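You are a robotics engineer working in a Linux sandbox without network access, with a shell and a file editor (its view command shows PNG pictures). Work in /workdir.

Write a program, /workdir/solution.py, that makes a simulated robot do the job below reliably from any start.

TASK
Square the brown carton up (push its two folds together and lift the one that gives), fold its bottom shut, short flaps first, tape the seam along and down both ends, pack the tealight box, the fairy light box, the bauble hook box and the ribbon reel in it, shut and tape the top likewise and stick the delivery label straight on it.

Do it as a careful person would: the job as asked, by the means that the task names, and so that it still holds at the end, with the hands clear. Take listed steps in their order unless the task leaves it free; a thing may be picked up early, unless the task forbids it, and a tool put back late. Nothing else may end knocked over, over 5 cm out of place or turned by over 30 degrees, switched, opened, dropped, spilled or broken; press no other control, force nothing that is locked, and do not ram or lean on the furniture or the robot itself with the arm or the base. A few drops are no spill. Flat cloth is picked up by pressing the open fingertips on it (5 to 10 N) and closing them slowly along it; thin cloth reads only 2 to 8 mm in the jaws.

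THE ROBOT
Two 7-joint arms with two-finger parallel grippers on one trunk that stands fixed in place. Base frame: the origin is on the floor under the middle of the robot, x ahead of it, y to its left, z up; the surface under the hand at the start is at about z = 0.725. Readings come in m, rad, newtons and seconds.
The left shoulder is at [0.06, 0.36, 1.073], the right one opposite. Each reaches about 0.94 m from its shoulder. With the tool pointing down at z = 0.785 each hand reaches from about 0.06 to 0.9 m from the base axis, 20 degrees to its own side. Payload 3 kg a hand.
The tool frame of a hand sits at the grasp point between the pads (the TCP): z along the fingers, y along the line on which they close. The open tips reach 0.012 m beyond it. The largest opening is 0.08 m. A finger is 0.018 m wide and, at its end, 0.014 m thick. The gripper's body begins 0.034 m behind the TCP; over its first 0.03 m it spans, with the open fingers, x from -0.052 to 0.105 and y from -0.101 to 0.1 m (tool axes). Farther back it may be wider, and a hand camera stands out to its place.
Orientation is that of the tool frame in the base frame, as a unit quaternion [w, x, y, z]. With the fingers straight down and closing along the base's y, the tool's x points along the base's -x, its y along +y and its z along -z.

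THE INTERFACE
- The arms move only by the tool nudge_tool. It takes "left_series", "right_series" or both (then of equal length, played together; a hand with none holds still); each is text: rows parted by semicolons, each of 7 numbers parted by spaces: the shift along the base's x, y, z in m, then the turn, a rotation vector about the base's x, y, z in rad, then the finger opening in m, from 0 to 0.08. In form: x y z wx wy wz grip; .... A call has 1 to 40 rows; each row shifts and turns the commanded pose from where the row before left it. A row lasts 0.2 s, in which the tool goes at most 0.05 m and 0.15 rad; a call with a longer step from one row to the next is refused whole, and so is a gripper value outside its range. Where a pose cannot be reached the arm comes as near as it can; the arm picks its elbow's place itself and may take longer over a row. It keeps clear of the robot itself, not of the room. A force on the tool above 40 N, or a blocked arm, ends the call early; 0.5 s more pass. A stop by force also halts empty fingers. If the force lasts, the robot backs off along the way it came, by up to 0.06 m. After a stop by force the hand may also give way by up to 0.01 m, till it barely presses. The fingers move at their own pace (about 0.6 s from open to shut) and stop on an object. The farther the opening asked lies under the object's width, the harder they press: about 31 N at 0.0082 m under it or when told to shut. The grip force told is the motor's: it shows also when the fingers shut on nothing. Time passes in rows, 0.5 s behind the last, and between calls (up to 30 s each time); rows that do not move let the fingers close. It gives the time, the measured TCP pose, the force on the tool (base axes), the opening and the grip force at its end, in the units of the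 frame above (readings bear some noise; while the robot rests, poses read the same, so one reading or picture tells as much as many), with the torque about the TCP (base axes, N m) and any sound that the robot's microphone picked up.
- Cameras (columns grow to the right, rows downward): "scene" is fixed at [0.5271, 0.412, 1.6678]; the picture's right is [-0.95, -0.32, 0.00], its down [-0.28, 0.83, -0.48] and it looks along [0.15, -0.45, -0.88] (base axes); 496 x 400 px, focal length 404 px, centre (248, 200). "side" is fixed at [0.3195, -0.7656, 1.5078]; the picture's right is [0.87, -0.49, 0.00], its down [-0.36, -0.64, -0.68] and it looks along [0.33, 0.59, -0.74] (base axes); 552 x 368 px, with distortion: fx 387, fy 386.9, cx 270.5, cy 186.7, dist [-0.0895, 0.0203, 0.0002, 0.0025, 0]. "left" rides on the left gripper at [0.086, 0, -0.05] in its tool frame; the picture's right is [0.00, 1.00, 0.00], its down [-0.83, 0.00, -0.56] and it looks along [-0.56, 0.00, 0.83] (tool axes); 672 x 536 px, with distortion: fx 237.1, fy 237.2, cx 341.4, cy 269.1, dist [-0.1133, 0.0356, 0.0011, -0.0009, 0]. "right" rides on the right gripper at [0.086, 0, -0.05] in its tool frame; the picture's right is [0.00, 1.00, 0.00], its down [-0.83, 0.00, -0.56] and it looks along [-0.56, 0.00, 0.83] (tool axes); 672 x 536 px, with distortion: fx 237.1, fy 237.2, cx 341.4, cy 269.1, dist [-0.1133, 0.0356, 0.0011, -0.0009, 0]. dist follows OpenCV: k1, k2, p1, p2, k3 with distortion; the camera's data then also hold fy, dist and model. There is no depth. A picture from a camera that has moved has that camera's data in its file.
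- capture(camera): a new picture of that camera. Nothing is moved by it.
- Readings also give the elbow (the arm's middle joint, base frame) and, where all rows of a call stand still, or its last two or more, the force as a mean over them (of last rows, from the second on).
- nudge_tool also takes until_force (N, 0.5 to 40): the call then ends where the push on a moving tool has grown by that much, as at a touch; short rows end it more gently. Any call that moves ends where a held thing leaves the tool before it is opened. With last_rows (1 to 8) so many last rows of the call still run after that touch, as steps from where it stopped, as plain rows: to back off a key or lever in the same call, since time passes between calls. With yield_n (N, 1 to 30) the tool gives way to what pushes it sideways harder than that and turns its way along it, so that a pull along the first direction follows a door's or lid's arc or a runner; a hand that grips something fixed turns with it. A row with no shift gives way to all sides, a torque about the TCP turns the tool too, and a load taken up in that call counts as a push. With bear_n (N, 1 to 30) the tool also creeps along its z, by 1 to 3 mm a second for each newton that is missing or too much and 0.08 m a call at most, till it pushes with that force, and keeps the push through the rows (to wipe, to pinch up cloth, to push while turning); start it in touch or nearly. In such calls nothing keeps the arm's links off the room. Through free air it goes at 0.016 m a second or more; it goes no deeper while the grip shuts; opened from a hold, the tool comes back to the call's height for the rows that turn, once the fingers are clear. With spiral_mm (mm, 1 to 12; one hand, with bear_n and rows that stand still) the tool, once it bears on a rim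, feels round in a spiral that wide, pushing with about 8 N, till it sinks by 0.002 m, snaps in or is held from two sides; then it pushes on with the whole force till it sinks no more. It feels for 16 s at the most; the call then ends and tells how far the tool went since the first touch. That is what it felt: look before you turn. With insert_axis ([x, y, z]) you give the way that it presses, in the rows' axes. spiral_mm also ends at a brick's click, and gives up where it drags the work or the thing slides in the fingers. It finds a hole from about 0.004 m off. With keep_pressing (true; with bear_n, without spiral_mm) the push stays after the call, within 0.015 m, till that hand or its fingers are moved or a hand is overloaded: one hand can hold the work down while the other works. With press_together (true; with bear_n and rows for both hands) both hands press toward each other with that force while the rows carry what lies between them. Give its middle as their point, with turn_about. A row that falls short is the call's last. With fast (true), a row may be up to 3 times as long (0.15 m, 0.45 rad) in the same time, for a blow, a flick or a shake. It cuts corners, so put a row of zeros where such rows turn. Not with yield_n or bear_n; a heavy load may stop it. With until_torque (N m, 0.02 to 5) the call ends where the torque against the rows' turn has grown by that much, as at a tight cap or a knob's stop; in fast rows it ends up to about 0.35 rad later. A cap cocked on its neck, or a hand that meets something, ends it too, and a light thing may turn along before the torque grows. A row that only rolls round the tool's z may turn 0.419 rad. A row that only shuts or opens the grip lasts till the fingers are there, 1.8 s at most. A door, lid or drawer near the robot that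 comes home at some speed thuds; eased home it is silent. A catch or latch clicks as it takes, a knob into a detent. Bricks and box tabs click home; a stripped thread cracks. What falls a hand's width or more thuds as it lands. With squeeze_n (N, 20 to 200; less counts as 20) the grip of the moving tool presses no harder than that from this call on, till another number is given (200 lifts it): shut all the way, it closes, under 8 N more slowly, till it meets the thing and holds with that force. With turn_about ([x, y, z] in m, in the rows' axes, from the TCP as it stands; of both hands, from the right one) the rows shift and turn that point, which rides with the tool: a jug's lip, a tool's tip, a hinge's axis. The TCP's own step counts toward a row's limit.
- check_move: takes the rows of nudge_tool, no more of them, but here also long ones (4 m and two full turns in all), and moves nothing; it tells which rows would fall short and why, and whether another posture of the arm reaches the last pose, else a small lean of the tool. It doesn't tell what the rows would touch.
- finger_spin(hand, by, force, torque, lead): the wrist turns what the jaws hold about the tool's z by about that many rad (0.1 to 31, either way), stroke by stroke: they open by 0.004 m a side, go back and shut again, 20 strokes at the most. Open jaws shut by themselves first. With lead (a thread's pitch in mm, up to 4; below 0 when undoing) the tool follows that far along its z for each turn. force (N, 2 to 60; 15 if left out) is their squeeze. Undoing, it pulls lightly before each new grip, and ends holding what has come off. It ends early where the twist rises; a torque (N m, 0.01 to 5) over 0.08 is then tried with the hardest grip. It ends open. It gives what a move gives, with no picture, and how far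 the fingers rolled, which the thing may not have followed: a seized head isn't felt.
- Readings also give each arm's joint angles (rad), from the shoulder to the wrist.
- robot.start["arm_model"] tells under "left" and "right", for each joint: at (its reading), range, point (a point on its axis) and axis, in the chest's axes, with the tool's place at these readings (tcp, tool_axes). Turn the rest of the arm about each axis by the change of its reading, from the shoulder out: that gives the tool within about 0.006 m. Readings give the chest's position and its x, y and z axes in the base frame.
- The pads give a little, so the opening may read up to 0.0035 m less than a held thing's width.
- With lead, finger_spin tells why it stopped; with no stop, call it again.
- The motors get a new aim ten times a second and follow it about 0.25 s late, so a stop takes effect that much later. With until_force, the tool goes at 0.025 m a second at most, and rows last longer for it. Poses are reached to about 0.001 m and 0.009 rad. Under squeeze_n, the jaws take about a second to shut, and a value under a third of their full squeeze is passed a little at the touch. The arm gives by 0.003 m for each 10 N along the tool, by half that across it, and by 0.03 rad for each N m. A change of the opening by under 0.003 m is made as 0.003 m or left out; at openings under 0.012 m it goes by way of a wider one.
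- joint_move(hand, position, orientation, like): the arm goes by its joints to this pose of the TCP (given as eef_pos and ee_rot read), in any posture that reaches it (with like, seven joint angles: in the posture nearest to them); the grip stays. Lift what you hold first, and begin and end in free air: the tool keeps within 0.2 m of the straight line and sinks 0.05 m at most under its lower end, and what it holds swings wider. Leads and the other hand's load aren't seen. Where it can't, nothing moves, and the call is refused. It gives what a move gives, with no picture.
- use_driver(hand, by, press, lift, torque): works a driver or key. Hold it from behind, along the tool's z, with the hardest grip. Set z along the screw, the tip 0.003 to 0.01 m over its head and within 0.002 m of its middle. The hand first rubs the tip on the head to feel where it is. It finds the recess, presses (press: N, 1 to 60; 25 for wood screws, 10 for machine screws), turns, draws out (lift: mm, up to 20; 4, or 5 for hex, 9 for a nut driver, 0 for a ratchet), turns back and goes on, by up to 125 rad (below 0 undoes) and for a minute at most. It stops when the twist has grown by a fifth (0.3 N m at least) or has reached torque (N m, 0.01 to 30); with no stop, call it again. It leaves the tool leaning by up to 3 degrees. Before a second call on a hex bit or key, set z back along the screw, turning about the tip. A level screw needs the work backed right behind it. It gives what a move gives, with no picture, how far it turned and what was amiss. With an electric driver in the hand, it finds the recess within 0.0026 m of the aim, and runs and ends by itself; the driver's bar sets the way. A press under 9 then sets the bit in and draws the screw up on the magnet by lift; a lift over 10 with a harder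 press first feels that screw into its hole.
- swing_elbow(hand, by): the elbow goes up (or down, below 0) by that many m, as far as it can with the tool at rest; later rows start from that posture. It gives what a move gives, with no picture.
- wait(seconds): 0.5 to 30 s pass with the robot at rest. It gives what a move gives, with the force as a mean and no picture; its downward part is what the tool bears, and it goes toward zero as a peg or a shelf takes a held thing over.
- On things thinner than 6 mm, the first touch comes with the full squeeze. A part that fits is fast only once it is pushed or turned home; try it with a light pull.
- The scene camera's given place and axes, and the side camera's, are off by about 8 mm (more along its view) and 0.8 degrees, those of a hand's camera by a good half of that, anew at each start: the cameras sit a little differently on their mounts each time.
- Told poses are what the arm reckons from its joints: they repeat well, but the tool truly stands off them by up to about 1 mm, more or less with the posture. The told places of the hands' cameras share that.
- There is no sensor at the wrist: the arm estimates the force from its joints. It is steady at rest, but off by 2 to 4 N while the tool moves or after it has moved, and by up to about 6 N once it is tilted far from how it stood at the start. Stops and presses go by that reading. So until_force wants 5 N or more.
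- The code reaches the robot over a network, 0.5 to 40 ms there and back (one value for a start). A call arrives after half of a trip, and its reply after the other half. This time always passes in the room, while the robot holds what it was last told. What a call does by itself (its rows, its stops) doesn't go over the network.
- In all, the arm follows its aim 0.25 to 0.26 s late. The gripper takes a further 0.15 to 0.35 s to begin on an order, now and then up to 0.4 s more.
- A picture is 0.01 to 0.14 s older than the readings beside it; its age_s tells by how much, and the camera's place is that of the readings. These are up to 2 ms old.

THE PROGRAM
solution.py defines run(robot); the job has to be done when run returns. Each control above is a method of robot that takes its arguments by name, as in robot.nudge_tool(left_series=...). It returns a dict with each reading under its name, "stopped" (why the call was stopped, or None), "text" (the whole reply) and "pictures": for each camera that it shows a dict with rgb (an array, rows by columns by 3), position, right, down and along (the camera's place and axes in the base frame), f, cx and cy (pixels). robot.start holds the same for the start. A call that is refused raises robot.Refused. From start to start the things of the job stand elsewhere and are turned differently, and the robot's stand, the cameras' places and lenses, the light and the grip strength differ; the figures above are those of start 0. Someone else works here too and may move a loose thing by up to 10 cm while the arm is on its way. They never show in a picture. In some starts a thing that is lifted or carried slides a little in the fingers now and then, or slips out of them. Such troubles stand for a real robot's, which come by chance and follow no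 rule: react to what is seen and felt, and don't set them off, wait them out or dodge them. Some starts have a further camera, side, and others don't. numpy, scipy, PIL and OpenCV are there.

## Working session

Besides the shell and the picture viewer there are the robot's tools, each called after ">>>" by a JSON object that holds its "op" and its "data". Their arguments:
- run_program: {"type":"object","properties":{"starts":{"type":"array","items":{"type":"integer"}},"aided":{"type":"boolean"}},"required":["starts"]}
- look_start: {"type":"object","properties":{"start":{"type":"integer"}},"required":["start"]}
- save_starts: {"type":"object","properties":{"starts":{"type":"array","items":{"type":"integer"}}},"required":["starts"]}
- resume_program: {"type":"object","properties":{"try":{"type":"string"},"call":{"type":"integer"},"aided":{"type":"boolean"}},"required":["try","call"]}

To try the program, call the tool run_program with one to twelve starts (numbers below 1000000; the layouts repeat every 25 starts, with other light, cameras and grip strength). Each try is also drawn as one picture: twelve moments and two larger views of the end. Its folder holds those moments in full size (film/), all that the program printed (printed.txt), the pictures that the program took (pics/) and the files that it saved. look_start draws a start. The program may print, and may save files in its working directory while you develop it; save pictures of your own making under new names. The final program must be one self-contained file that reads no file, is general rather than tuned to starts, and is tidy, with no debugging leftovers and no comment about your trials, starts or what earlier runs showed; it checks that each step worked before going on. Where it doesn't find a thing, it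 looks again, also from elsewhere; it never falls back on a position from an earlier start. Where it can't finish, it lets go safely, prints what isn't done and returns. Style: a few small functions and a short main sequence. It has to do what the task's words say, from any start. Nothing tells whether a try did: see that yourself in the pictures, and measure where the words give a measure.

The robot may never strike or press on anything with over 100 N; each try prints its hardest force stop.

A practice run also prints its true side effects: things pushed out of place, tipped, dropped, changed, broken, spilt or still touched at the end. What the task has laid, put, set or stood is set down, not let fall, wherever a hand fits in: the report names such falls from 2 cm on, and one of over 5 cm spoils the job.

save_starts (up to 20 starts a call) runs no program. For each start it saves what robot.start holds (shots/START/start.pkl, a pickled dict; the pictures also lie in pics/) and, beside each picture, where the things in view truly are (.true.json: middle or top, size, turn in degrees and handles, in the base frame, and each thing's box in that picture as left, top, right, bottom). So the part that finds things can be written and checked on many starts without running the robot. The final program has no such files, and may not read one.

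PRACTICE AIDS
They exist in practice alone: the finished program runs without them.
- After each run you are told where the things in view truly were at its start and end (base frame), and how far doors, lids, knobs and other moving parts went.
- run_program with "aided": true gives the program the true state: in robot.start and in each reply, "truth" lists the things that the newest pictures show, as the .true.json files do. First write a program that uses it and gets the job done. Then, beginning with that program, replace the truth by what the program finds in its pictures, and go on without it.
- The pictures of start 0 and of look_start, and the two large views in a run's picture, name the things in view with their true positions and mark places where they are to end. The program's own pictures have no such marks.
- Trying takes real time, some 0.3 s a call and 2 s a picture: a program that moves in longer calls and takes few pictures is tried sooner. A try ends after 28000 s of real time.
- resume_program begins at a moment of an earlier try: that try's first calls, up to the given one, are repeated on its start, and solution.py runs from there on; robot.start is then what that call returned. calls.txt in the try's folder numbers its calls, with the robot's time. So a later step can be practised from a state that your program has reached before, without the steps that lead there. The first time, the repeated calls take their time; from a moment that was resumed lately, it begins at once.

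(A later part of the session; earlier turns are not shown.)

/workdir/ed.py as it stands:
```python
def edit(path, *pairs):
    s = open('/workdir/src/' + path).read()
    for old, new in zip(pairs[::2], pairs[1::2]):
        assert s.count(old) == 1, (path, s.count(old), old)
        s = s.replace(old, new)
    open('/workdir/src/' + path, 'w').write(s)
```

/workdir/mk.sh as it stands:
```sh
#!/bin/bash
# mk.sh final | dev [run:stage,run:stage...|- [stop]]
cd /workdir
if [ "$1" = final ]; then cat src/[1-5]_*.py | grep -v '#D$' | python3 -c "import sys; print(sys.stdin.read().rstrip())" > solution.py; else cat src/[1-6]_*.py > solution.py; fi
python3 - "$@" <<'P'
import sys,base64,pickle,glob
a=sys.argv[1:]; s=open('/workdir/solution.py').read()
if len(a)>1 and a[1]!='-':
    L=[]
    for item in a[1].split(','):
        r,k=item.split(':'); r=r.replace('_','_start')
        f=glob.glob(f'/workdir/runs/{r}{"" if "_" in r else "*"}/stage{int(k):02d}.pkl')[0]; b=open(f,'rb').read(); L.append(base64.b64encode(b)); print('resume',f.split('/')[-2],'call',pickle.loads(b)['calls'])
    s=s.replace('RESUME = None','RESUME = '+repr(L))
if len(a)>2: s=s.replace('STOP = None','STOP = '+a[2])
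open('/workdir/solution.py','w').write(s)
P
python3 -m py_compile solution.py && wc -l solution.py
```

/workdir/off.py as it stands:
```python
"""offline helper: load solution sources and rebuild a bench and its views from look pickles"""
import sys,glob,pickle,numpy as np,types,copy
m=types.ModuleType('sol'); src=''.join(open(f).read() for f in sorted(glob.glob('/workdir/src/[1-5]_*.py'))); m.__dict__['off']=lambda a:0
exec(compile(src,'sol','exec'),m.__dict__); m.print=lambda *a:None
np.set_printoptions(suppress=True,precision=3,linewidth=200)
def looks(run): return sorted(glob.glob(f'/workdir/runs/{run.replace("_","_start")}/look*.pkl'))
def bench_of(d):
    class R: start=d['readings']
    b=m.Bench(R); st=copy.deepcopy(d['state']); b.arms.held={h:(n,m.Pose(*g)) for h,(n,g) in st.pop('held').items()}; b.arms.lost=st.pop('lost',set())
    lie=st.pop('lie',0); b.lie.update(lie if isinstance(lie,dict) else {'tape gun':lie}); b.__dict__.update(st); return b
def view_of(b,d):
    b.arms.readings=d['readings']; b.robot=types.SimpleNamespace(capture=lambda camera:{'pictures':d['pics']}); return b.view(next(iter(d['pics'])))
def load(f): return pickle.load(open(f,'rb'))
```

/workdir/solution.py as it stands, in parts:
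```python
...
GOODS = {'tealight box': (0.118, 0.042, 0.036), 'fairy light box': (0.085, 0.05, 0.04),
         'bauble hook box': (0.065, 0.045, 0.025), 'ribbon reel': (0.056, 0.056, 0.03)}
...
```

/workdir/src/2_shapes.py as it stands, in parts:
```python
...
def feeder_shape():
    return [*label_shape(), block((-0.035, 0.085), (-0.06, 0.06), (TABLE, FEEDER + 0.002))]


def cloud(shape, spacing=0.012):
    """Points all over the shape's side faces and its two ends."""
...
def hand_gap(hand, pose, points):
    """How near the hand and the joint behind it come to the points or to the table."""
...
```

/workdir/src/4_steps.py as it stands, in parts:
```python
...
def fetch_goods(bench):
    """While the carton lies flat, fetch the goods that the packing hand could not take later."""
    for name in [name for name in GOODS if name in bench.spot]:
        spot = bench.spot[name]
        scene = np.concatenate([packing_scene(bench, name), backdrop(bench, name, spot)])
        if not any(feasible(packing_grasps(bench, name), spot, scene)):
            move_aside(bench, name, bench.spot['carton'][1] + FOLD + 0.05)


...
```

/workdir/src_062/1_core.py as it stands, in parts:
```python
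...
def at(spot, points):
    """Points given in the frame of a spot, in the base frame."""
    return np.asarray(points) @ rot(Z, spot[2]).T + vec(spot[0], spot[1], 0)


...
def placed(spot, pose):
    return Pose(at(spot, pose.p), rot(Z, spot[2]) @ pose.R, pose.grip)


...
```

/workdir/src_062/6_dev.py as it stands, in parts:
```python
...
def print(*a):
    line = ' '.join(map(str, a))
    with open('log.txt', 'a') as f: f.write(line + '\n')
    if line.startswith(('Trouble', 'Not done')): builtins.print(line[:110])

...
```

```bash
cd /workdir && cat src/[1-5]_*.py > solution.py && (timeout 500 python3 dgun.py 16 4 bauble,0,0.66,-0.03,20 ribbon,0,0.62,-0.02,0 > /tmp/a.txt 2>&1 &) ; timeout 500 python3 dry.py 24 12 3 2>&1 | cut -c1-200 | tail -50; sleep 5; cat /tmp/a.txt | cut -c1-220
```

```text
home [0.    0.035 0.   ] -0.012
   bring fairy light box ('left', array([-21., -19.,   0., -48.])) [  0.6    0.26 -83.  ]
home [0.    0.035 0.   ] -0.012
home [0.    0.035 0.   ] -0.012
home [0.    0.035 0.   ] -0.012
home [0.    0.035 0.   ] -0.012
home [0.    0.035 0.   ] -0.012
home [0.    0.035 0.   ] -0.012
home [0.    0.035 0.   ] -0.012
home [0.    0.035 0.   ] -0.012
home [0.    0.035 0.   ] -0.012
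home [0.    0.035 0.   ] -0.012
Trouble: the tape gun is not in its place
Not done: tape the bottom; put the tape gun down; stand the carton upright; open the top; pack the tealight box; pack the fairy light box; pack the bauble hook box; pack the ribbon reel; fold the top 
start 24 done 148 calls 379 s
home [0. 0. 0.] 0.008
   bring fairy light box ('left', array([  17.,  -18.,    0., -136.])) [   0.7    0.2 -121. ]
   bring bauble hook box ('right', array([ 19., -30.,   0., 212.])) None
!! hit (np.float64(0.007), 'right', 'tape gun') square_up:989/open_up:970/follow_folds:939
!! hit (np.float64(0.007), 'right', 'tape gun') square_up:989/open_up:973
!! hit (np.float64(0.002), 'right', 'label') stand:1053/roll_over:1045
!! hit (np.float64(0.005), 'right', 'tape gun') stand:1053/roll_over:1045
   bring bauble hook box None None
Trouble: the bauble hook box cannot be reached
Not done: pack the bauble hook box; pack the ribbon reel; fold the top shut; tape the top; stick the label on; put the tape gun back
start 12 done 156 calls 445 s
home [0. 0. 0.] 0.027
   bring fairy light box ('left', array([  0.,  -0.,   0., -94.])) [  0.64   0.22 -94.  ]
   bring bauble hook box ('left', array([ -4., -22.,   0., -10.])) [   0.64    0.34 -100.  ]
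!! hit (np.float64(-0.005), 'right', 'tape gun') square_up:989/open_up:970/follow_folds:939
!! hit (np.float64(-0.003), 'right', 'tape gun') square_up:989/open_up:973
!! hit (np.float64(-0.004), 'right', 'tape gun') stand:1053/roll_over:1045
   slope 33 [ 0.801 -0.545  0.   ]
!! arms near (0.008, 0.008, 0.068) stick_label:1768/lay_label:1734
!! arms near (0.01, 0.01, 0.069) stick_label:1768/lay_label:1735
!! stick_label:1768/lay_label:1740/park:797 right short 0.163 at [ 0.64 -0.5   1.06] [-0.59  0.32  0.45  1.85  2.83 -0.55 -3.1 ]
start 3 done 265 calls 725 s
home [0. 0. 0.] 0.027
   bring tealight box ('left', array([  0.,  -0.,   0., -28.])) [  0.7    0.34 -28.  ]
CASE bauble,0,0.66,-0.03,20
   bring bauble hook box None None
  plough True
  s 12
CASE ribbon,0,0.62,-0.02,0
   bring ribbon reel None None
  plough True
  s 10
start 16 done 72 calls 193 s
```

```bash
cd /workdir && cat guns.json; echo; cat /tmp/gt.py; python3 /tmp/gt.py 062_start149 | head; python3 - <<'P'
import json,glob
for n in (12,24):
    T={}
    for f in glob.glob(f'/workdir/shots/{n}/pics/*.true.json'):
        for t in json.load(open(f))['things']: T[t['name']]=t
    for k,t in T.items(): print(n,k,t.get('centre'),t.get('yaw'),t.get('size'))
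P
ls runs | tail -50; ls shots/12/pics
```

```text
{"18": [0.7585369893752757, -0.4716338069855099, 5.0], "5": [0.8034187420112178, -0.39475411756295503, 10.0], "7": [0.8039021577083886, -0.4230200846746154, -4.0], "0": [0.8773947356681121, -0.39093572231796697, -12.0], "1": [0.7906624294101348, -0.39632207234161687, 9.0], "3": [0.7585369893752757, -0.3716338069855099, 5.0], "10": [0.7585369893752757, -0.4716338069855099, 5.0], "12": [0.7666624294101347, -0.39632207234161687, 9.0], "13": [0.7959132339631166, -0.4278111550133043, 3.0], "17": [0.8610858886771559, -0.42440457436647355, 2.0], "19": [0.8898961675166455, -0.47489419354954454, 8.0], "2": [0.8850895922921169, -0.46124179521531383, -6.0], "21": [0.7382361975596631, -0.4593701625615427, 26.0], "22": [0.7914, -0.47059999999999996, 0.0], "23": [0.8187520485514154, -0.4054434767140133, 16.0], "4": [0.7599021577083885, -0.47202008467461537, -4.0], "6": [0.7739132339631166, -0.4668111550133043, 3.0], "8": [0.8235369893752758, -0.4546338069855099, 5.0], "9": [0.7585, -0.4721, 4.8761], "11": [0.7589, -0.4214, 5.0007], "14": [0.8549, -0.4316, 1.5852], "15": [0.7899, -0.4438, -6.366], "16": [0.7328, -0.4447, 1.5985], "20": [0.7995, -0.4471, -0.6695], "24": [0.8724, -0.4277, 3.1206]}
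import pickle,glob,sys
for s in sys.argv[1:]:
    last=None
    for f in sorted(glob.glob(f'/workdir/runs/{s}/look*.pkl')):
        d=pickle.load(open(f,'rb')); t=d['truth'].get('red tape gun')
        if t:
            k=(tuple(round(v,2) for v in t['centre']),round(t['yaw']))
            if k!=last: print(s,f.split('/')[-1][:30],{a:b for a,b in t.items() if a not in('name','box')})
            last=k
062_start149 look001_survey.pkl {'centre': [0.838, -0.437, 0.754], 'size': [0.307, 0.125, 0.058], 'yaw': 3.0, 'tilt': 0, 'foot_top_z': [0.725, 0.783], 'handles': [[0.746, -0.46, 0.754]]}
062_start149 look087_drag_gun_approach.pkl {'centre': [0.903, -0.19, 0.754], 'size': [0.307, 0.125, 0.058], 'yaw': -134.0, 'tilt': 0, 'foot_top_z': [0.725, 0.783], 'handles': [[0.955, -0.11, 0.754]]}
062_start149 look088_tidy_up_survey.pkl {'centre': [0.796, -0.312, 0.754], 'size': [0.307, 0.125, 0.058], 'yaw': -134.0, 'tilt': 0, 'foot_top_z': [0.725, 0.783], 'handles': [[0.849, -0.233, 0.754]]}
062_start149 look097_tidy_up_survey.pkl {'centre': [0.72, -0.428, 0.754], 'size': [0.307, 0.125, 0.058], 'yaw': -134.0, 'tilt': 0, 'foot_top_z': [0.725, 0.783], 'handles': [[0.772, -0.348, 0.754]]}
062_start149 look107_tidy_up_survey.pkl {'centre': [0.723, -0.398, 0.754], 'size': [0.307, 0.125, 0.058], 'yaw': 0.0, 'tilt': 0, 'foot_top_z': [0.725, 0.783], 'handles': [[0.63, -0.415, 0.754]]}
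12 brown carton [0.659, -0.015, 0.727] -83.0 [0.22, 0.101, 0.004]
12 tealight box [0.611, 0.287, 0.743] -156.0 [0.118, 0.042, 0.036]
12 brown carton inside None -83.0 [0.208, 0.138]
12 fairy light box [0.831, 0.151, 0.745] -121.0 [0.085, 0.05, 0.04]
12 bauble hook box [0.858, -0.053, 0.737] -133.0 [0.065, 0.045, 0.025]
12 ribbon reel [0.763, 0.268, 0.74] -65.0 [0.056, 0.056, 0.03]
12 delivery label [0.752, -0.592, 0.8] -97.0 [0.076, 0.114, 0.0]
12 brown carton back bottom flap [0.588, -0.175, 0.736] None None
12 brown carton back wall [0.676, -0.164, 0.736] None None
12 brown carton front bottom flap [0.571, -0.026, 0.727] None None
12 brown carton left bottom flap [0.571, 0.01, 0.733] None None
12 brown carton left wall [0.655, 0.019, 0.733] None None
12 brown carton left top flap [0.739, 0.029, 0.733] None None
12 brown carton back top flap [0.765, -0.154, 0.736] None None
12 brown carton front top flap [0.747, -0.005, 0.727] None None
12 red tape gun [0.734, -0.41, 0.754] 9.0 [0.307, 0.125, 0.058]
24 brown carton [0.677, -0.079, 0.727] -80.0 [0.22, 0.101, 0.004]
24 tealight box [0.699, 0.331, 0.743] -105.0 [0.118, 0.042, 0.036]
24 brown carton inside None -80.0 [0.208, 0.138]
24 fairy light box [0.841, 0.04, 0.745] -63.0 [0.085, 0.05, 0.04]
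24 bauble hook box [0.806, 0.34, 0.737] -67.0 [0.065, 0.045, 0.025]
24 ribbon reel [0.788, 0.194, 0.74] -11.0 [0.056, 0.056, 0.03]
24 delivery label [0.821, -0.603, 0.8] -95.0 [0.076, 0.114, 0.0]
24 brown carton back bottom flap [0.615, -0.242, 0.736] None None
24 brown carton back wall [0.703, -0.227, 0.736] None None
24 brown carton front bottom flap [0.589, -0.095, 0.727] None None
24 brown carton back top flap [0.79, -0.211, 0.736] None None
24 brown carton left bottom flap [0.587, -0.059, 0.733] None None
24 brown carton left wall [0.67, -0.045, 0.733] None None
24 red tape gun [0.838, -0.437, 0.754] 3.0 [0.307, 0.125, 0.058]
24 brown carton front top flap [0.764, -0.064, 0.727] None None
24 brown carton left top flap [0.754, -0.03, 0.733] None None
050_start8
051_start2
052_start19
053_start2
054_start2
055_start101
055_start109
055_start111
055_start114
056_start103
056_start105
056_start107
056_start115
056_start116
056_start120
056_start124
056_start126
056_start134
056_start139
057_start107
058_start107
059_start107
060_start10
060_start22
060_start6
060_start9
061_start127
061_start128
061_start129
061_start130
061_start131
061_start132
061_start133
061_start135
061_start136
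061_start137
061_start138
061_start140
062_start141
062_start142
062_start143
062_start144
062_start145
062_start146
062_start147
062_start148
062_start149
062_start150
062_start151
062_start152
000_left.json
000_left.png
000_left.true.json
000_right.json
000_right.png
000_right.true.json
000_scene.json
000_scene.png
000_scene.true.json
000_side.json
000_side.png
000_side.true.json
```

```bash
cd /workdir && grep -v '   sight' runs/061_start137/log.txt | cut -c1-160 | head -60; python3 - <<'P'
from off import *
import numpy as np
V=m.vec
class B: pass
lab=V(0.821,-0.603,-5); gun=V(0.8724,-0.4277,3.1)
P=m.at(lab,m.cloud(m.feeder_shape()))
for d in [(0,0),(-.035,0),(0,.035),(.035,0),(-.05,0),(-.07,0),(0,.02),(0,.045),(0,.06)]:
    print(d, round(m.hand_gap('right',m.placed(gun+V(*d,0),m.GUN_GRASP),P),4))
P
```

```text
== 0 find the things call 0 t=0.0
== 1 square the carton up call 12 t=14.2
   room 0.029 [  0.641  -0.11  -12.   ] [ 0.669 -0.091  6.326] 0.011
   room 0.029 [  0.641  -0.11  -12.   ] [  0.642  -0.11  -12.904] 0.03
   bring fairy light box ('left', array([  24.,  -25.,    0., -136.])) [ 0.68        0.2        58.82690245]
   picked fairy light box 0.0513 0.05
   bring bauble hook box ('right', array([ 19., -29.,   0., 214.])) None
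   table [array([0.        , 0.        , 0.00040474]), array([0.        , 0.        , 0.00017695])]
   open 2 [0.4 0.7 0. ] [-2.   0.  -0.3]
   open 2 [ 1.8 11.9  0.4] [ -3.8 -11.2  -0.6]
   open 6 [ 2.  12.   0.4] [ -4.  -10.9  -0.2]
   open 6 [ 3.9 19.2  0.2] [ -5.6 -19.2   0.6]
   open 10 [ 3.3 17.   0.3] [ -5.6 -16.4   0.2]
   open 15 [1.9 9.3 0.7] [-3.8 -9.5 -0.4]
   raised [ 0.9  5.1 -2.8] [-2.1 -5.7  1.5]
   bent [ 2.3  8.8 -2.3] [-0.4 -8.1  1.7]
== 2 stand it bottom up call 59 t=135.3
   clasp 0 -0.006 [ 0.3 13.2  3.6] [ -4.9 -14.7   7.2]
   turned [ 1.2 11.8  0.3] [ -3.1 -12.    1. ] 
== 3 fold the bottom shut call 71 t=161.8
   swept [-1.4  3.2  5.1] [-3.7 -4.1  4.9]
   swept [2.1 0.2 5.4] [-4.8  0.9  3.3]
   hold [-0.4  0.3  1.5]
   A down [-0.1 -1.6  8.4]
== 4 drops call 106 t=245.6
   at gun [-2.  -3.3  4.7] (array([-0.3, -0. ,  1.5]), array([-0.3,  0.6,  0.8]))
   gun 0.022 31.2 (array([-1.1,  0.6, -0.7]), array([-1.1, -0.4, -2.6]))
DROP 0 5 25 True 0 [  0.7516541   -0.34737218 -95.33028144] 281.3
   poke 0 [  0.751  -0.348 -95.363] [10. -1.  0. 85.]
   dragged [  0.72        -0.48       -95.33028144] [-0.6  2.2  5.3]
   poke 0 [ 0.722 -0.478  3.54 ] [ -1.  10.   0. 184.]
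   dragged [ 0.75      -0.33       3.5294304] [-3.8 -2.2  6.3]
   at gun [-3.1  0.8  1.7] (array([-0.9,  0.2,  1.5]), array([-0.9,  0.4,  0.7]))
   gun 0.022 31.2 (array([-0.8,  0.6, -0.3]), array([-0.8,  0.7, -1. ]))
   gun back 0.022 [-1.6  0.4 -3.4] (array([-0.5, -0.7,  0.9]), array([-0.5, -1. ,  0.6])) 
RECOVERED 412.1
   at gun [-2.1 -1.1  2.7] (array([-1.2, -0.2,  0.4]), array([-1.2,  0. , -0.6]))
   gun 0.022 31.8 (array([-0.6, -0.5,  0.2]), array([-0.6,  0. , -0.8]))
   untangle right [-0.84, 0.194, 0.641, 1.894, -0.131, 1.096, -0.148]
DROP 1 11 25 False 2 [ 0.76106    -0.34065276 92.12910913] 451.8
   poke 2 [ 0.76  -0.342 92.659] [ 9. -5.  0. 63.]
   dragged [ 0.72       -0.33       92.12910913] [-0.2 -1.1 13.2]
   poke 2 [ 0.75  -0.34  94.944] [ 9. -4.  0. 65.]
   dragged [ 0.69       -0.33       94.33014275] [-3.  -1.8  9.3]
The tape gun is not to be seen on the table.
Trouble: the tape gun is not found
   ['attempt:1670', 'tidy_gun:1509', 'require:33'] 555.8
The tape gun is not to be seen on the table.
Trouble: the tape gun is not found
   ['attempt:1670', 'tidy_gun:1509', 'require:33'] 598.4
FAILED
== end call 302 t=598.4
(0, 0) -0.0116
(-0.035, 0) 0.0011
(0, 0.035) 0.0155
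(0.035, 0) -0.0108
(-0.05, 0) 0.0104
(-0.07, 0) 0.0267
(0, 0.02) 0.0005
(0, 0.045) 0.0255
(0, 0.06) 0.0267
```

```bash
cd /workdir && python3 - <<'P'
from ed import edit
edit('4_steps.py', '''    """While the carton lies flat, fetch the goods that the packing hand could not take later."""
    for name in [name for name in GOODS if name in bench.spot]:
''', '''    """While the carton lies flat, fetch the goods that the packing hand could not take later, from the right on."""
    for name in sorted(GOODS.keys() & bench.spot, key=lambda name: bench.spot[name][1]):
''')
P
cat src/[1-5]_*.py > solution.py && timeout 500 python3 dry.py 12 3 2>&1 | cut -c1-200 | grep -v '!! hit' | tail -50
```

```text
home [0. 0. 0.] 0.008
   bring bauble hook box ('right', array([ 19., -30.,   0., 212.])) [   0.72    0.18 -153.  ]
   bring fairy light box ('left', array([  17.,  -18.,    0., -136.])) None
   bring fairy light box ('left', array([ 19., -20.,   0.,  44.])) [   0.68    0.28 -121.  ]
   slope 33 [ 0.752 -0.592 -7.   ]
!! arms near (0.008, 0.008, 0.068) stick_label:1768/lay_label:1734
!! arms near (0.01, 0.01, 0.069) stick_label:1768/lay_label:1735
!! stick_label:1768/lay_label:1740/park:797 right short 0.163 at [ 0.64 -0.5   1.06] [-0.59  0.32  0.45  1.85  2.83 -0.55 -3.1 ]
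start 12 done 266 calls 735 s
home [0. 0. 0.] 0.027
   bring fairy light box ('left', array([  0.,  -0.,   0., -94.])) [  0.64   0.22 -94.  ]
   bring bauble hook box ('left', array([ -4., -22.,   0., -10.])) [   0.64    0.34 -100.  ]
   slope 33 [ 0.801 -0.545  0.   ]
!! arms near (0.008, 0.008, 0.068) stick_label:1768/lay_label:1734
!! arms near (0.01, 0.01, 0.069) stick_label:1768/lay_label:1735
!! stick_label:1768/lay_label:1740/park:797 right short 0.163 at [ 0.64 -0.5   1.06] [-0.59  0.32  0.45  1.85  2.83 -0.55 -3.1 ]
start 3 done 265 calls 725 s
```

```bash
cd /workdir && cp -r src src_063 && ./mk.sh dev
```

```text
1900 solution.py
```

>>> {"op": "run_program", "data": {"starts": [153,154,155,156,157,158,159,160,161,162,163,174], "aided": true}}

```text
start 153: the program ran to its end; ended at 877 s after 435 calls; force stops 0; side effects: none; picture: runs/063_start153/film.png
truly, at the start (base frame, m): brown carton middle [0.701, -0.02, 0.727], turned -90.0 degrees; tealight box middle [0.547, 0.248, 0.743], turned 84.0 degrees; brown carton inside top [0.656, -0.02, 0.803], turned -90.0 degrees; fairy light box middle [0.773, 0.154, 0.745], turned -94.0 degrees; bauble hook box middle [0.855, 0.222, 0.737], turned -100.0 degrees; ribbon reel middle [0.708, 0.301, 0.74], turned -17.0 degrees; delivery label middle [0.801, -0.545, 0.8], turned -90.0 degrees; brown carton back bottom flap middle [0.612, -0.17, 0.736], turned to 0.0 degrees (shut 90.0, open 0.0); brown carton right bottom flap middle [0.616, -0.205, 0.729], turned to -0.0 degrees (shut 90.0, open 0.0); brown carton back wall middle [0.701, -0.17, 0.736], turned to 178.0 degrees (shut 90.0, open 0.0); brown carton right wall middle [0.701, -0.205, 0.729], turned to 2.0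 degrees (shut 90.0, open 0.0); red tape gun middle [0.725, -0.383, 0.754], turned 5.0 degrees; brown carton back top flap middle [0.79, -0.17, 0.736], turned to 0.0 degrees (shut 90.0, open 0.0); brown carton front bottom flap middle [0.612, -0.02, 0.727], turned to 0.0 degrees (shut 90.0, open 0.0); brown carton left bottom flap middle [0.616, 0.015, 0.733], turned to 0.0 degrees (shut 90.0, open 0.0); brown carton left wall middle [0.701, 0.015, 0.733], turned to 2.0 degrees (shut 90.0, open 0.0)
truly, at the end (base frame, m): brown carton middle [0.651, -0.061, 0.777], turned -9.0 degrees; tealight box middle [0.668, -0.141, 0.749], turned 77.0 degrees; brown carton inside top [0.639, -0.137, 0.733], turned -9.0 degrees; bauble hook box middle [0.651, -0.103, 0.781], turned 83.0 degrees; delivery label middle [0.626, -0.103, 0.83], turned -99.0 degrees; red tape gun middle [0.727, -0.383, 0.754], turned 5.0 degrees; label feeder middle [0.827, -0.545, 0.762], turned -90.0 degrees; brown carton back top flap middle [0.637, -0.176, 0.828], turned to 90.1 degrees (shut 90.0, open 0.0); brown carton back wall middle [0.631, -0.214, 0.777], turned to 91.3 degrees (shut 90.0, open 0.0); brown carton right top flap middle [0.714, -0.149, 0.824], turned to 89.9 degrees (shut 90.0, open 0.0); brown carton left top flap middle [0.568, -0.125, 0.824], turned to 89.9 degrees (shut 90.0, open 0.0)
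truly, parts that move: brown carton back bottom flap turns from 90 (shut) to 0 (open) degrees: 0 at the start, -99 to 90.3 on the way, 90 at the end; brown carton right bottom flap turns from 90 (shut) to 0 (open) degrees: -0 at the start, -0 to 104.7 on the way, 89.7 at the end; brown carton back wall turns from 90 (shut) to 0 (open) degrees: 178 at the start, 45 to 178 on the way, 91.3 at the end; brown carton right wall turns from 90 (shut) to 0 (open) degrees: 2 at the start, 2 to 135 on the way, 88.7 at the end; brown carton back top flap turns from 90 (shut) to 0 (open) degrees: 0 at the start, -99.3 to 90.3 on the way, 90.1 at the end; brown carton front bottom flap turns from 90 (shut) to 0 (open) degrees: 0 at the start, -100.8 to 90.3 on the way, 90 at the end; brown carton left bottom flap turns from 90 (shut) to 0 (open) degrees: 0 at the start, 0 to 105.3 on the way, 89.7 at the end; brown carton left wall turns from 90 (shut) to 0 (open) degrees: 2 at the start, 2 to 135 on the way, 88.7 at the end
Trouble: right hand out of reach, approached as far as the arm can: row 3 (row 3: joint 5, 6 at its end (1 is 
Trouble: right hand out of reach, approached as far as the arm can: row 1 (row 1: joint 5, 6 at its end (1 is 
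Trouble: right hand out of reach, approached as far as the arm can: row 1 (row 1: joint 5, 6 at its end (1 is 
Trouble: right hand out of reach, approached as far as the arm can: row 1 (row 1: joint 5, 6 at its end (1 is 
Trouble: right hand out of reach, approached as far as the arm can: row 1 (row 1: joint 5, 6 at its end (1 is

start 154: the program ran to its end; ended at 1273 s after 640 calls; force stops 0; side effects: none; picture: runs/063_start154/film.png
truly, at the start (base frame, m): brown carton middle [0.653, -0.114, 0.727], turned -96.0 degrees; tealight box middle [0.686, 0.087, 0.743], turned 111.0 degrees; brown carton inside top [0.608, -0.11, 0.803], turned -96.0 degrees; fairy light box middle [0.709, 0.247, 0.745], turned 48.0 degrees; bauble hook box middle [0.9, 0.131, 0.737], turned -139.0 degrees; ribbon reel middle [0.927, 0.247, 0.74], turned -41.0 degrees; delivery label middle [0.877, -0.644, 0.8], turned -104.0 degrees; brown carton back bottom flap middle [0.55, -0.255, 0.736], turned to 0.0 degrees (shut 90.0, open 0.0); brown carton back wall middle [0.638, -0.264, 0.736], turned to 178.0 degrees (shut 90.0, open 0.0); brown carton back top flap middle [0.727, -0.272, 0.736], turned to 0.0 degrees (shut 90.0, open 0.0); brown carton front bottom flap middle [0.564, -0.106, 0.727], turned to 0.0 degrees (shut 90.0, open 0.0); brown carton left bottom flap middle [0.572, -0.071, 0.733], turned to 0.0 degrees (shut 90.0, open 0.0); brown carton left wall middle [0.656, -0.079, 0.733], turned to 2.0 degrees (shut 90.0, open 0.0); brown carton front top flap middle [0.741, -0.123, 0.727], turned to 0.0 degrees (shut 90.0, open 0.0); red tape gun middle [0.725, -0.478, 0.754], turned -4.0 degrees; brown carton left top flap middle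 [0.741, -0.088, 0.733], turned to 0.0 degrees (shut 90.0, open 0.0)
truly, at the end (base frame, m): brown carton middle [0.653, -0.064, 0.777], turned -8.0 degrees; tealight box middle [0.669, -0.144, 0.749], turned -101.0 degrees; brown carton inside top [0.642, -0.14, 0.733], turned -8.0 degrees; fairy light box middle [0.611, -0.14, 0.751], turned 85.0 degrees; bauble hook box middle [0.649, -0.106, 0.781], turned -98.0 degrees; ribbon reel middle [0.639, -0.174, 0.784], turned -116.0 degrees; delivery label middle [0.628, -0.107, 0.83], turned -98.0 degrees; red tape gun middle [0.731, -0.478, 0.754], turned -5.0 degrees; brown carton back top flap middle [0.637, -0.178, 0.828], turned to 90.1 degrees (shut 90.0, open 0.0); brown carton back wall middle [0.631, -0.216, 0.777], turned to 90.1 degrees (shut 90.0, open 0.0); wooden gift tray middle [0.706, 0.64, 0.74], turned -90.0 degrees; label feeder middle [0.902, -0.65, 0.762], turned -104.0 degrees; brown carton right top flap middle [0.715, -0.151, 0.824], turned to 89.9 degrees (shut 90.0, open 0.0); brown carton left top flap middle [0.569, -0.13, 0.824], turned to 89.9 degrees (shut 90.0, open 0.0)
truly, parts that move: brown carton back bottom flap turns from 90 (shut) to 0 (open) degrees: 0 at the start, -99.6 to 90.3 on the way, 90 at the end; brown carton back wall turns from 90 (shut) to 0 (open) degrees: 178 at the start, 45 to 178 on the way, 90.1 at the end; brown carton back top flap turns from 90 (shut) to 0 (open) degrees: 0 at the start, -99.1 to 90.3 on the way, 90.1 at the end; brown carton front bottom flap turns from 90 (shut) to 0 (open) degrees: 0 at the start, -99.6 to 90.3 on the way, 90 at the end; brown carton left bottom flap turns from 90 (shut) to 0 (open) degrees: 0 at the start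, 0 to 104.6 on the way, 89.7 at the end; brown carton left wall turns from 90 (shut) to 0 (open) degrees: 2 at the start, 2 to 135 on the way, 89.9 at the end; brown carton front top flap turns from 90 (shut) to 0 (open) degrees: 0 at the start, -98.9 to 90.4 on the way, 90.2 at the end; brown carton left top flap turns from 90 (shut) to 0 (open) degrees: 0 at the start, -84.9 to 102.5 on the way, 89.9 at the end
Trouble: the ribbon reel is not where it was
Trouble: the tape does not cover the seam and both ends
Trouble: the tape does not cover the seam and both ends
Trouble: the tape does not cover the seam and both ends

start 155: the program ran to its end; ended at 894 s after 426 calls; force stops 0; side effects: none; picture: runs/063_start155/film.png
truly, at the start (base frame, m): brown carton middle [0.699, 0.025, 0.727], turned -78.0 degrees; tealight box middle [0.911, 0.275, 0.743], turned -5.0 degrees; brown carton inside top [0.656, 0.016, 0.803], turned -78.0 degrees; fairy light box middle [0.671, 0.214, 0.745], turned 38.0 degrees; bauble hook box middle [0.881, 0.095, 0.737], turned -91.0 degrees; ribbon reel middle [0.808, 0.358, 0.74], turned 74.0 degrees; delivery label middle [0.719, -0.607, 0.8], turned -83.0 degrees; brown carton back bottom flap middle [0.645, -0.14, 0.736], turned to 0.0 degrees (shut 90.0, open 0.0); brown carton back wall middle [0.731, -0.121, 0.736], turned to 178.0 degrees (shut 90.0, open 0.0); brown carton left bottom flap middle [0.609, 0.041, 0.733], turned to 0.0 degrees (shut 90.0, open 0.0); brown carton front bottom flap middle [0.612, 0.006, 0.727], turned to 0.0 degrees (shut 90.0, open 0.0); brown carton left wall middle [0.692, 0.06, 0.733], turned to 2.0 degrees (shut 90.0, open 0.0); brown carton back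 top flap middle [0.818, -0.102, 0.736], turned to 0.0 degrees (shut 90.0, open 0.0); brown carton left top flap middle [0.775, 0.078, 0.733], turned to 0.0 degrees (shut 90.0, open 0.0); red tape gun middle [0.771, -0.409, 0.754], turned 10.0 degrees; brown carton front top flap middle [0.786, 0.044, 0.727], turned to 0.0 degrees (shut 90.0, open 0.0)
truly, at the end (base frame, m): brown carton middle [0.654, -0.063, 0.777], turned -8.0 degrees; tealight box middle [0.671, -0.144, 0.752], turned -100.0 degrees; brown carton inside top [0.643, -0.139, 0.733], turned -8.0 degrees; fairy light box middle [0.601, -0.14, 0.752], turned 84.0 degrees; bauble hook box middle [0.647, -0.103, 0.785], turned 82.0 degrees; ribbon reel middle [0.638, -0.176, 0.788], turned 0.0 degrees; delivery label middle [0.633, -0.107, 0.83], turned -98.0 degrees; label feeder middle [0.745, -0.604, 0.762], turned -83.0 degrees; red tape gun middle [0.775, -0.408, 0.754], turned 10.0 degrees; brown carton back top flap middle [0.638, -0.178, 0.828], turned to 90.1 degrees (shut 90.0, open 0.0); brown carton back wall middle [0.632, -0.216, 0.777], turned to 90.1 degrees (shut 90.0, open 0.0); brown carton right top flap middle [0.716, -0.15, 0.824], turned to 89.9 degrees (shut 90.0, open 0.0); brown carton left top flap middle [0.57, -0.129, 0.824], turned to 89.9 degrees (shut 90.0, open 0.0); wooden gift tray middle [0.756, 0.69, 0.74], turned -90.0 degrees
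truly, parts that move: brown carton back bottom flap turns from 90 (shut) to 0 (open) degrees: 0 at the start, -99 to 90.3 on the way, 90 at the end; brown carton back wall turns from 90 (shut) to 0 (open) degrees: 178 at the start, 45 to 178 on the way, 90.1 at the end; brown carton left bottom flap turns from 90 (shut) to 0 (open) degrees: 0 at the start, 0 to 104.3 on the way, 89.7 at the end; brown carton front bottom flap turns from 90 (shut) to 0 (open) degrees: 0 at the start, -99 to 90.3 on the way, 90 at the end; brown carton left wall turns from 90 (shut) to 0 (open) degrees: 2 at the start, 2 to 135 on the way, 89.9 at the end; brown carton back top flap turns from 90 (shut) to 0 (open) degrees: 0 at the start, -98.5 to 90.3 on the way, 90.1 at the end; brown carton left top flap turns from 90 (shut) to 0 (open) degrees: 0 at the start, -84.3 to 103.5 on the way, 89.9 at the end; brown carton front top flap turns from 90 (shut) to 0 (open) degrees: 0 at the start, -98.9 to 90.3 on the way, 90.2 at the end
Trouble: a thing has slipped from the hand

start 156: the program ran to its end; ended at 853 s after 420 calls; force stops 0; side effects: none; picture: runs/063_start156/film.png
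truly, at the start (base frame, m): brown carton middle [0.658, -0.133, 0.727], turned -73.0 degrees; tealight box middle [0.807, 0.057, 0.743], turned -30.0 degrees; brown carton inside top [0.615, -0.146, 0.803], turned -73.0 degrees; fairy light box middle [0.632, 0.069, 0.745], turned 159.0 degrees; bauble hook box middle [0.884, -0.114, 0.737], turned 89.0 degrees; ribbon reel middle [0.679, 0.211, 0.74], turned -162.0 degrees; delivery label middle [0.836, -0.655, 0.8], turned -124.0 degrees; brown carton back bottom flap middle [0.616, -0.302, 0.736], turned to 0.0 degrees (shut 90.0, open 0.0); brown carton back wall middle [0.701, -0.277, 0.736], turned to 178.0 degrees (shut 90.0, open 0.0); brown carton front bottom flap middle [0.573, -0.159, 0.727], turned to 0.0 degrees (shut 90.0, open 0.0); red tape gun middle [0.74, -0.477, 0.754], turned 3.0 degrees; brown carton left bottom flap middle [0.566, -0.124, 0.733], turned to 0.0 degrees (shut 90.0, open 0.0); brown carton left wall middle [0.648, -0.099, 0.733], turned to 2.0 degrees (shut 90.0, open 0.0); brown carton back top flap middle [0.786, -0.251, 0.736], turned to 0.0 degrees (shut 90.0, open 0.0); brown carton left top flap middle [0.729, -0.075, 0.733], turned to 0.0 degrees (shut 90.0, open 0.0); brown carton front top flap middle [0.743, -0.108, 0.727], turned to 0.0 degrees (shut 90.0, open 0.0)
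truly, at the end (base frame, m): brown carton middle [0.653, -0.056, 0.777], turned -10.0 degrees; brown carton inside top [0.64, -0.132, 0.733], turned -10.0 degrees; bauble hook box middle [0.651, -0.099, 0.781], turned 81.0 degrees; ribbon reel middle [0.638, -0.165, 0.784], turned -80.0 degrees; delivery label middle [0.631, -0.101, 0.83], turned -100.0 degrees; red tape gun middle [0.743, -0.477, 0.754], turned 3.0 degrees; brown carton back top flap middle [0.637, -0.17, 0.828], turned to 90.1 degrees (shut 90.0, open 0.0); wooden gift tray middle [0.706, 0.64, 0.74], turned -90.0 degrees; brown carton back wall middle [0.631, -0.208, 0.777], turned to 91.4 degrees (shut 90.0, open 0.0); label feeder middle [0.858, -0.669, 0.762], turned -124.0 degrees; brown carton right top flap middle [0.714, -0.145, 0.824], turned to 89.9 degrees (shut 90.0, open 0.0)
truly, parts that move: brown carton back bottom flap turns from 90 (shut) to 0 (open) degrees: 0 at the start, -99.4 to 90.3 on the way, 90 at the end; brown carton back wall turns from 90 (shut) to 0 (open) degrees: 178 at the start, 45 to 178 on the way, 91.4 at the end; brown carton front bottom flap turns from 90 (shut) to 0 (open) degrees: 0 at the start, -98.9 to 90.4 on the way, 90 at the end; brown carton left bottom flap turns from 90 (shut) to 0 (open) degrees: 0 at the start, 0 to 104 on the way, 89.7 at the end; brown carton left wall turns from 90 (shut) to 0 (open) degrees: 2 at the start, 2 to 135 on the way, 88.6 at the end; brown carton back top flap turns from 90 (shut) to 0 (open) degrees: 0 at the start, -99 to 90.3 on the way, 90.1 at the end; brown carton left top flap turns from 90 (shut) to 0 (open) degrees: 0 at the start, -85.4 to 102.8 on the way, 89.9 at the end; brown carton front top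 flap turns from 90 (shut) to 0 (open) degrees: 0 at the start, -99.2 to 90.3 on the way, 90.2 at the end

start 157: the program ran to its end; ended at 772 s after 363 calls; force stops 0; side effects: none; picture: runs/063_start157/film.png
truly, at the start (base frame, m): brown carton middle [0.693, -0.047, 0.727], turned -70.0 degrees; tealight box middle [0.677, 0.342, 0.743], turned 114.0 degrees; brown carton inside top [0.651, -0.062, 0.803], turned -70.0 degrees; fairy light box middle [0.749, 0.154, 0.745], turned -110.0 degrees; bauble hook box middle [0.631, 0.132, 0.737], turned -94.0 degrees; ribbon reel middle [0.909, 0.226, 0.74], turned -49.0 degrees; delivery label middle [0.878, -0.595, 0.8], turned -90.0 degrees; brown carton back bottom flap middle [0.659, -0.218, 0.736], turned to 0.0 degrees (shut 90.0, open 0.0); brown carton right bottom flap middle [0.675, -0.25, 0.729], turned to -0.0 degrees (shut 90.0, open 0.0); brown carton back wall middle [0.743, -0.188, 0.736], turned to 178.0 degrees (shut 90.0, open 0.0); brown carton right wall middle [0.755, -0.222, 0.729], turned to 2.0 degrees (shut 90.0, open 0.0); brown carton front bottom flap middle [0.609, -0.077, 0.727], turned to 0.0 degrees (shut 90.0, open 0.0); brown carton left bottom flap middle [0.601, -0.043, 0.733], turned to 0.0 degrees (shut 90.0, open 0.0); brown carton back top flap middle [0.827, -0.158, 0.736], turned to 0.0 degrees (shut 90.0, open 0.0); brown carton left wall middle [0.681, -0.014, 0.733], turned to 2.0 degrees (shut 90.0, open 0.0); red tape gun middle [0.769, -0.429, 0.754], turned -4.0 degrees
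truly, at the end (base frame, m): brown carton middle [0.653, -0.06, 0.777], turned -10.0 degrees; tealight box middle [0.669, -0.141, 0.749], turned -104.0 degrees; brown carton inside top [0.64, -0.136, 0.733], turned -10.0 degrees; fairy light box middle [0.61, -0.134, 0.752], turned -95.0 degrees; bauble hook box middle [0.65, -0.101, 0.781], turned 81.0 degrees; ribbon reel middle [0.637, -0.171, 0.784], turned -146.0 degrees; delivery label middle [0.628, -0.104, 0.83], turned -100.0 degrees; red tape gun middle [0.77, -0.43, 0.754], turned -4.0 degrees; brown carton back top flap middle [0.636, -0.174, 0.828], turned to 90.0 degrees (shut 90.0, open 0.0); brown carton back wall middle [0.63, -0.212, 0.777], turned to 91.5 degrees (shut 90.0, open 0.0); label feeder middle [0.904, -0.595, 0.762], turned -90.0 degrees; brown carton right top flap middle [0.714, -0.15, 0.824], turned to 89.9 degrees (shut 90.0, open 0.0); wooden gift tray middle [0.756, 0.69, 0.74], turned -90.0 degrees
truly, parts that move: brown carton back bottom flap turns from 90 (shut) to 0 (open) degrees: 0 at the start, -99.2 to 90.3 on the way, 90 at the end; brown carton right bottom flap turns from 90 (shut) to 0 (open) degrees: -0 at the start, -0 to 103.5 on the way, 89.7 at the end; brown carton back wall turns from 90 (shut) to 0 (open) degrees: 178 at the start, 45 to 178 on the way, 91.5 at the end; brown carton right wall turns from 90 (shut) to 0 (open) degrees: 2 at the start, 2 to 135 on the way, 88.5 at the end; brown carton front bottom flap turns from 90 (shut) to 0 (open) degrees: 0 at the start, -98.7 to 90.3 on the way, 90 at the end; brown carton left bottom flap turns from 90 (shut) to 0 (open) degrees: 0 at the start, 0 to 105 on the way, 89.7 at the end; brown carton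 back top flap turns from 90 (shut) to 0 (open) degrees: 0 at the start, -98.7 to 90.3 on the way, 90 at the end; brown carton left wall turns from 90 (shut) to 0 (open) degrees: 2 at the start, 2 to 135 on the way, 88.5 at the end

start 158: the program ran to its end; ended at 840 s after 413 calls; force stops 0; side effects: none; picture: runs/063_start158/film.png
truly, at the start (base frame, m): brown carton middle [0.662, -0.158, 0.727], turned -81.0 degrees; tealight box middle [0.634, 0.102, 0.743], turned 77.0 degrees; brown carton inside top [0.618, -0.165, 0.803], turned -81.0 degrees; fairy light box middle [0.684, 0.24, 0.745], turned 135.0 degrees; bauble hook box middle [0.868, 0.205, 0.737], turned 73.0 degrees; ribbon reel middle [0.802, 0.312, 0.74], turned 147.0 degrees; delivery label middle [0.698, -0.687, 0.8], turned -108.0 degrees; brown carton back bottom flap middle [0.598, -0.32, 0.736], turned to 0.0 degrees (shut 90.0, open 0.0); brown carton back wall middle [0.685, -0.306, 0.736], turned to 178.0 degrees (shut 90.0, open 0.0); brown carton right bottom flap middle [0.607, -0.354, 0.729], turned to -0.0 degrees (shut 90.0, open 0.0); brown carton right wall middle [0.691, -0.341, 0.729], turned to 2.0 degrees (shut 90.0, open 0.0); brown carton back top flap middle [0.773, -0.292, 0.736], turned to 0.0 degrees (shut 90.0, open 0.0); brown carton front bottom flap middle [0.574, -0.172, 0.727], turned to 0.0 degrees (shut 90.0, open 0.0); brown carton left bottom flap middle [0.572, -0.137, 0.733], turned to 0.0 degrees (shut 90.0, open 0.0); brown carton left wall middle [0.656, -0.123, 0.733], turned to 2.0 degrees (shut 90.0, open 0.0); brown carton front top flap middle [0.749, -0.144, 0.727], turned to 0.0 degrees (shut 90.0, open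 0.0)
truly, at the end (base frame, m): brown carton middle [0.649, -0.064, 0.777], turned -6.0 degrees; tealight box middle [0.668, -0.145, 0.749], turned 82.0 degrees; brown carton inside top [0.641, -0.14, 0.733], turned -6.0 degrees; fairy light box middle [0.607, -0.144, 0.752], turned -91.0 degrees; ribbon reel middle [0.639, -0.175, 0.784], turned 150.0 degrees; delivery label middle [0.624, -0.112, 0.83], turned -96.0 degrees; red tape gun middle [0.79, -0.466, 0.754], turned 5.0 degrees; label feeder middle [0.723, -0.695, 0.762], turned -108.0 degrees; brown carton back top flap middle [0.637, -0.179, 0.828], turned to 90.1 degrees (shut 90.0, open 0.0); brown carton back wall middle [0.633, -0.217, 0.777], turned to 90.1 degrees (shut 90.0, open 0.0); wooden gift tray middle [0.706, 0.64, 0.74], turned -90.0 degrees; brown carton right top flap middle [0.714, -0.148, 0.824], turned to 89.9 degrees (shut 90.0, open 0.0); brown carton left top flap middle [0.568, -0.133, 0.824], turned to 89.9 degrees (shut 90.0, open 0.0)
truly, parts that move: brown carton back bottom flap turns from 90 (shut) to 0 (open) degrees: 0 at the start, -98.7 to 90.3 on the way, 90 at the end; brown carton back wall turns from 90 (shut) to 0 (open) degrees: 178 at the start, 45 to 178 on the way, 90.1 at the end; brown carton right bottom flap turns from 90 (shut) to 0 (open) degrees: -0 at the start, -0 to 104.3 on the way, 89.7 at the end; brown carton right wall turns from 90 (shut) to 0 (open) degrees: 2 at the start, 2 to 135 on the way, 89.9 at the end; brown carton back top flap turns from 90 (shut) to 0 (open) degrees: 0 at the start, -99 to 90.3 on the way, 90.1 at the end; brown carton front bottom flap turns from 90 (shut) to 0 (open) degrees: 0 at the start, -98.8 to 90.3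 on the way, 90 at the end; brown carton left bottom flap turns from 90 (shut) to 0 (open) degrees: 0 at the start, 0 to 104.9 on the way, 89.7 at the end; brown carton left wall turns from 90 (shut) to 0 (open) degrees: 2 at the start, 2 to 135 on the way, 89.9 at the end
Trouble: the tealight box has been moved

start 159: the program ran to its end; ended at 711 s after 353 calls; force stops 0; side effects: none; picture: runs/063_start159/film.png
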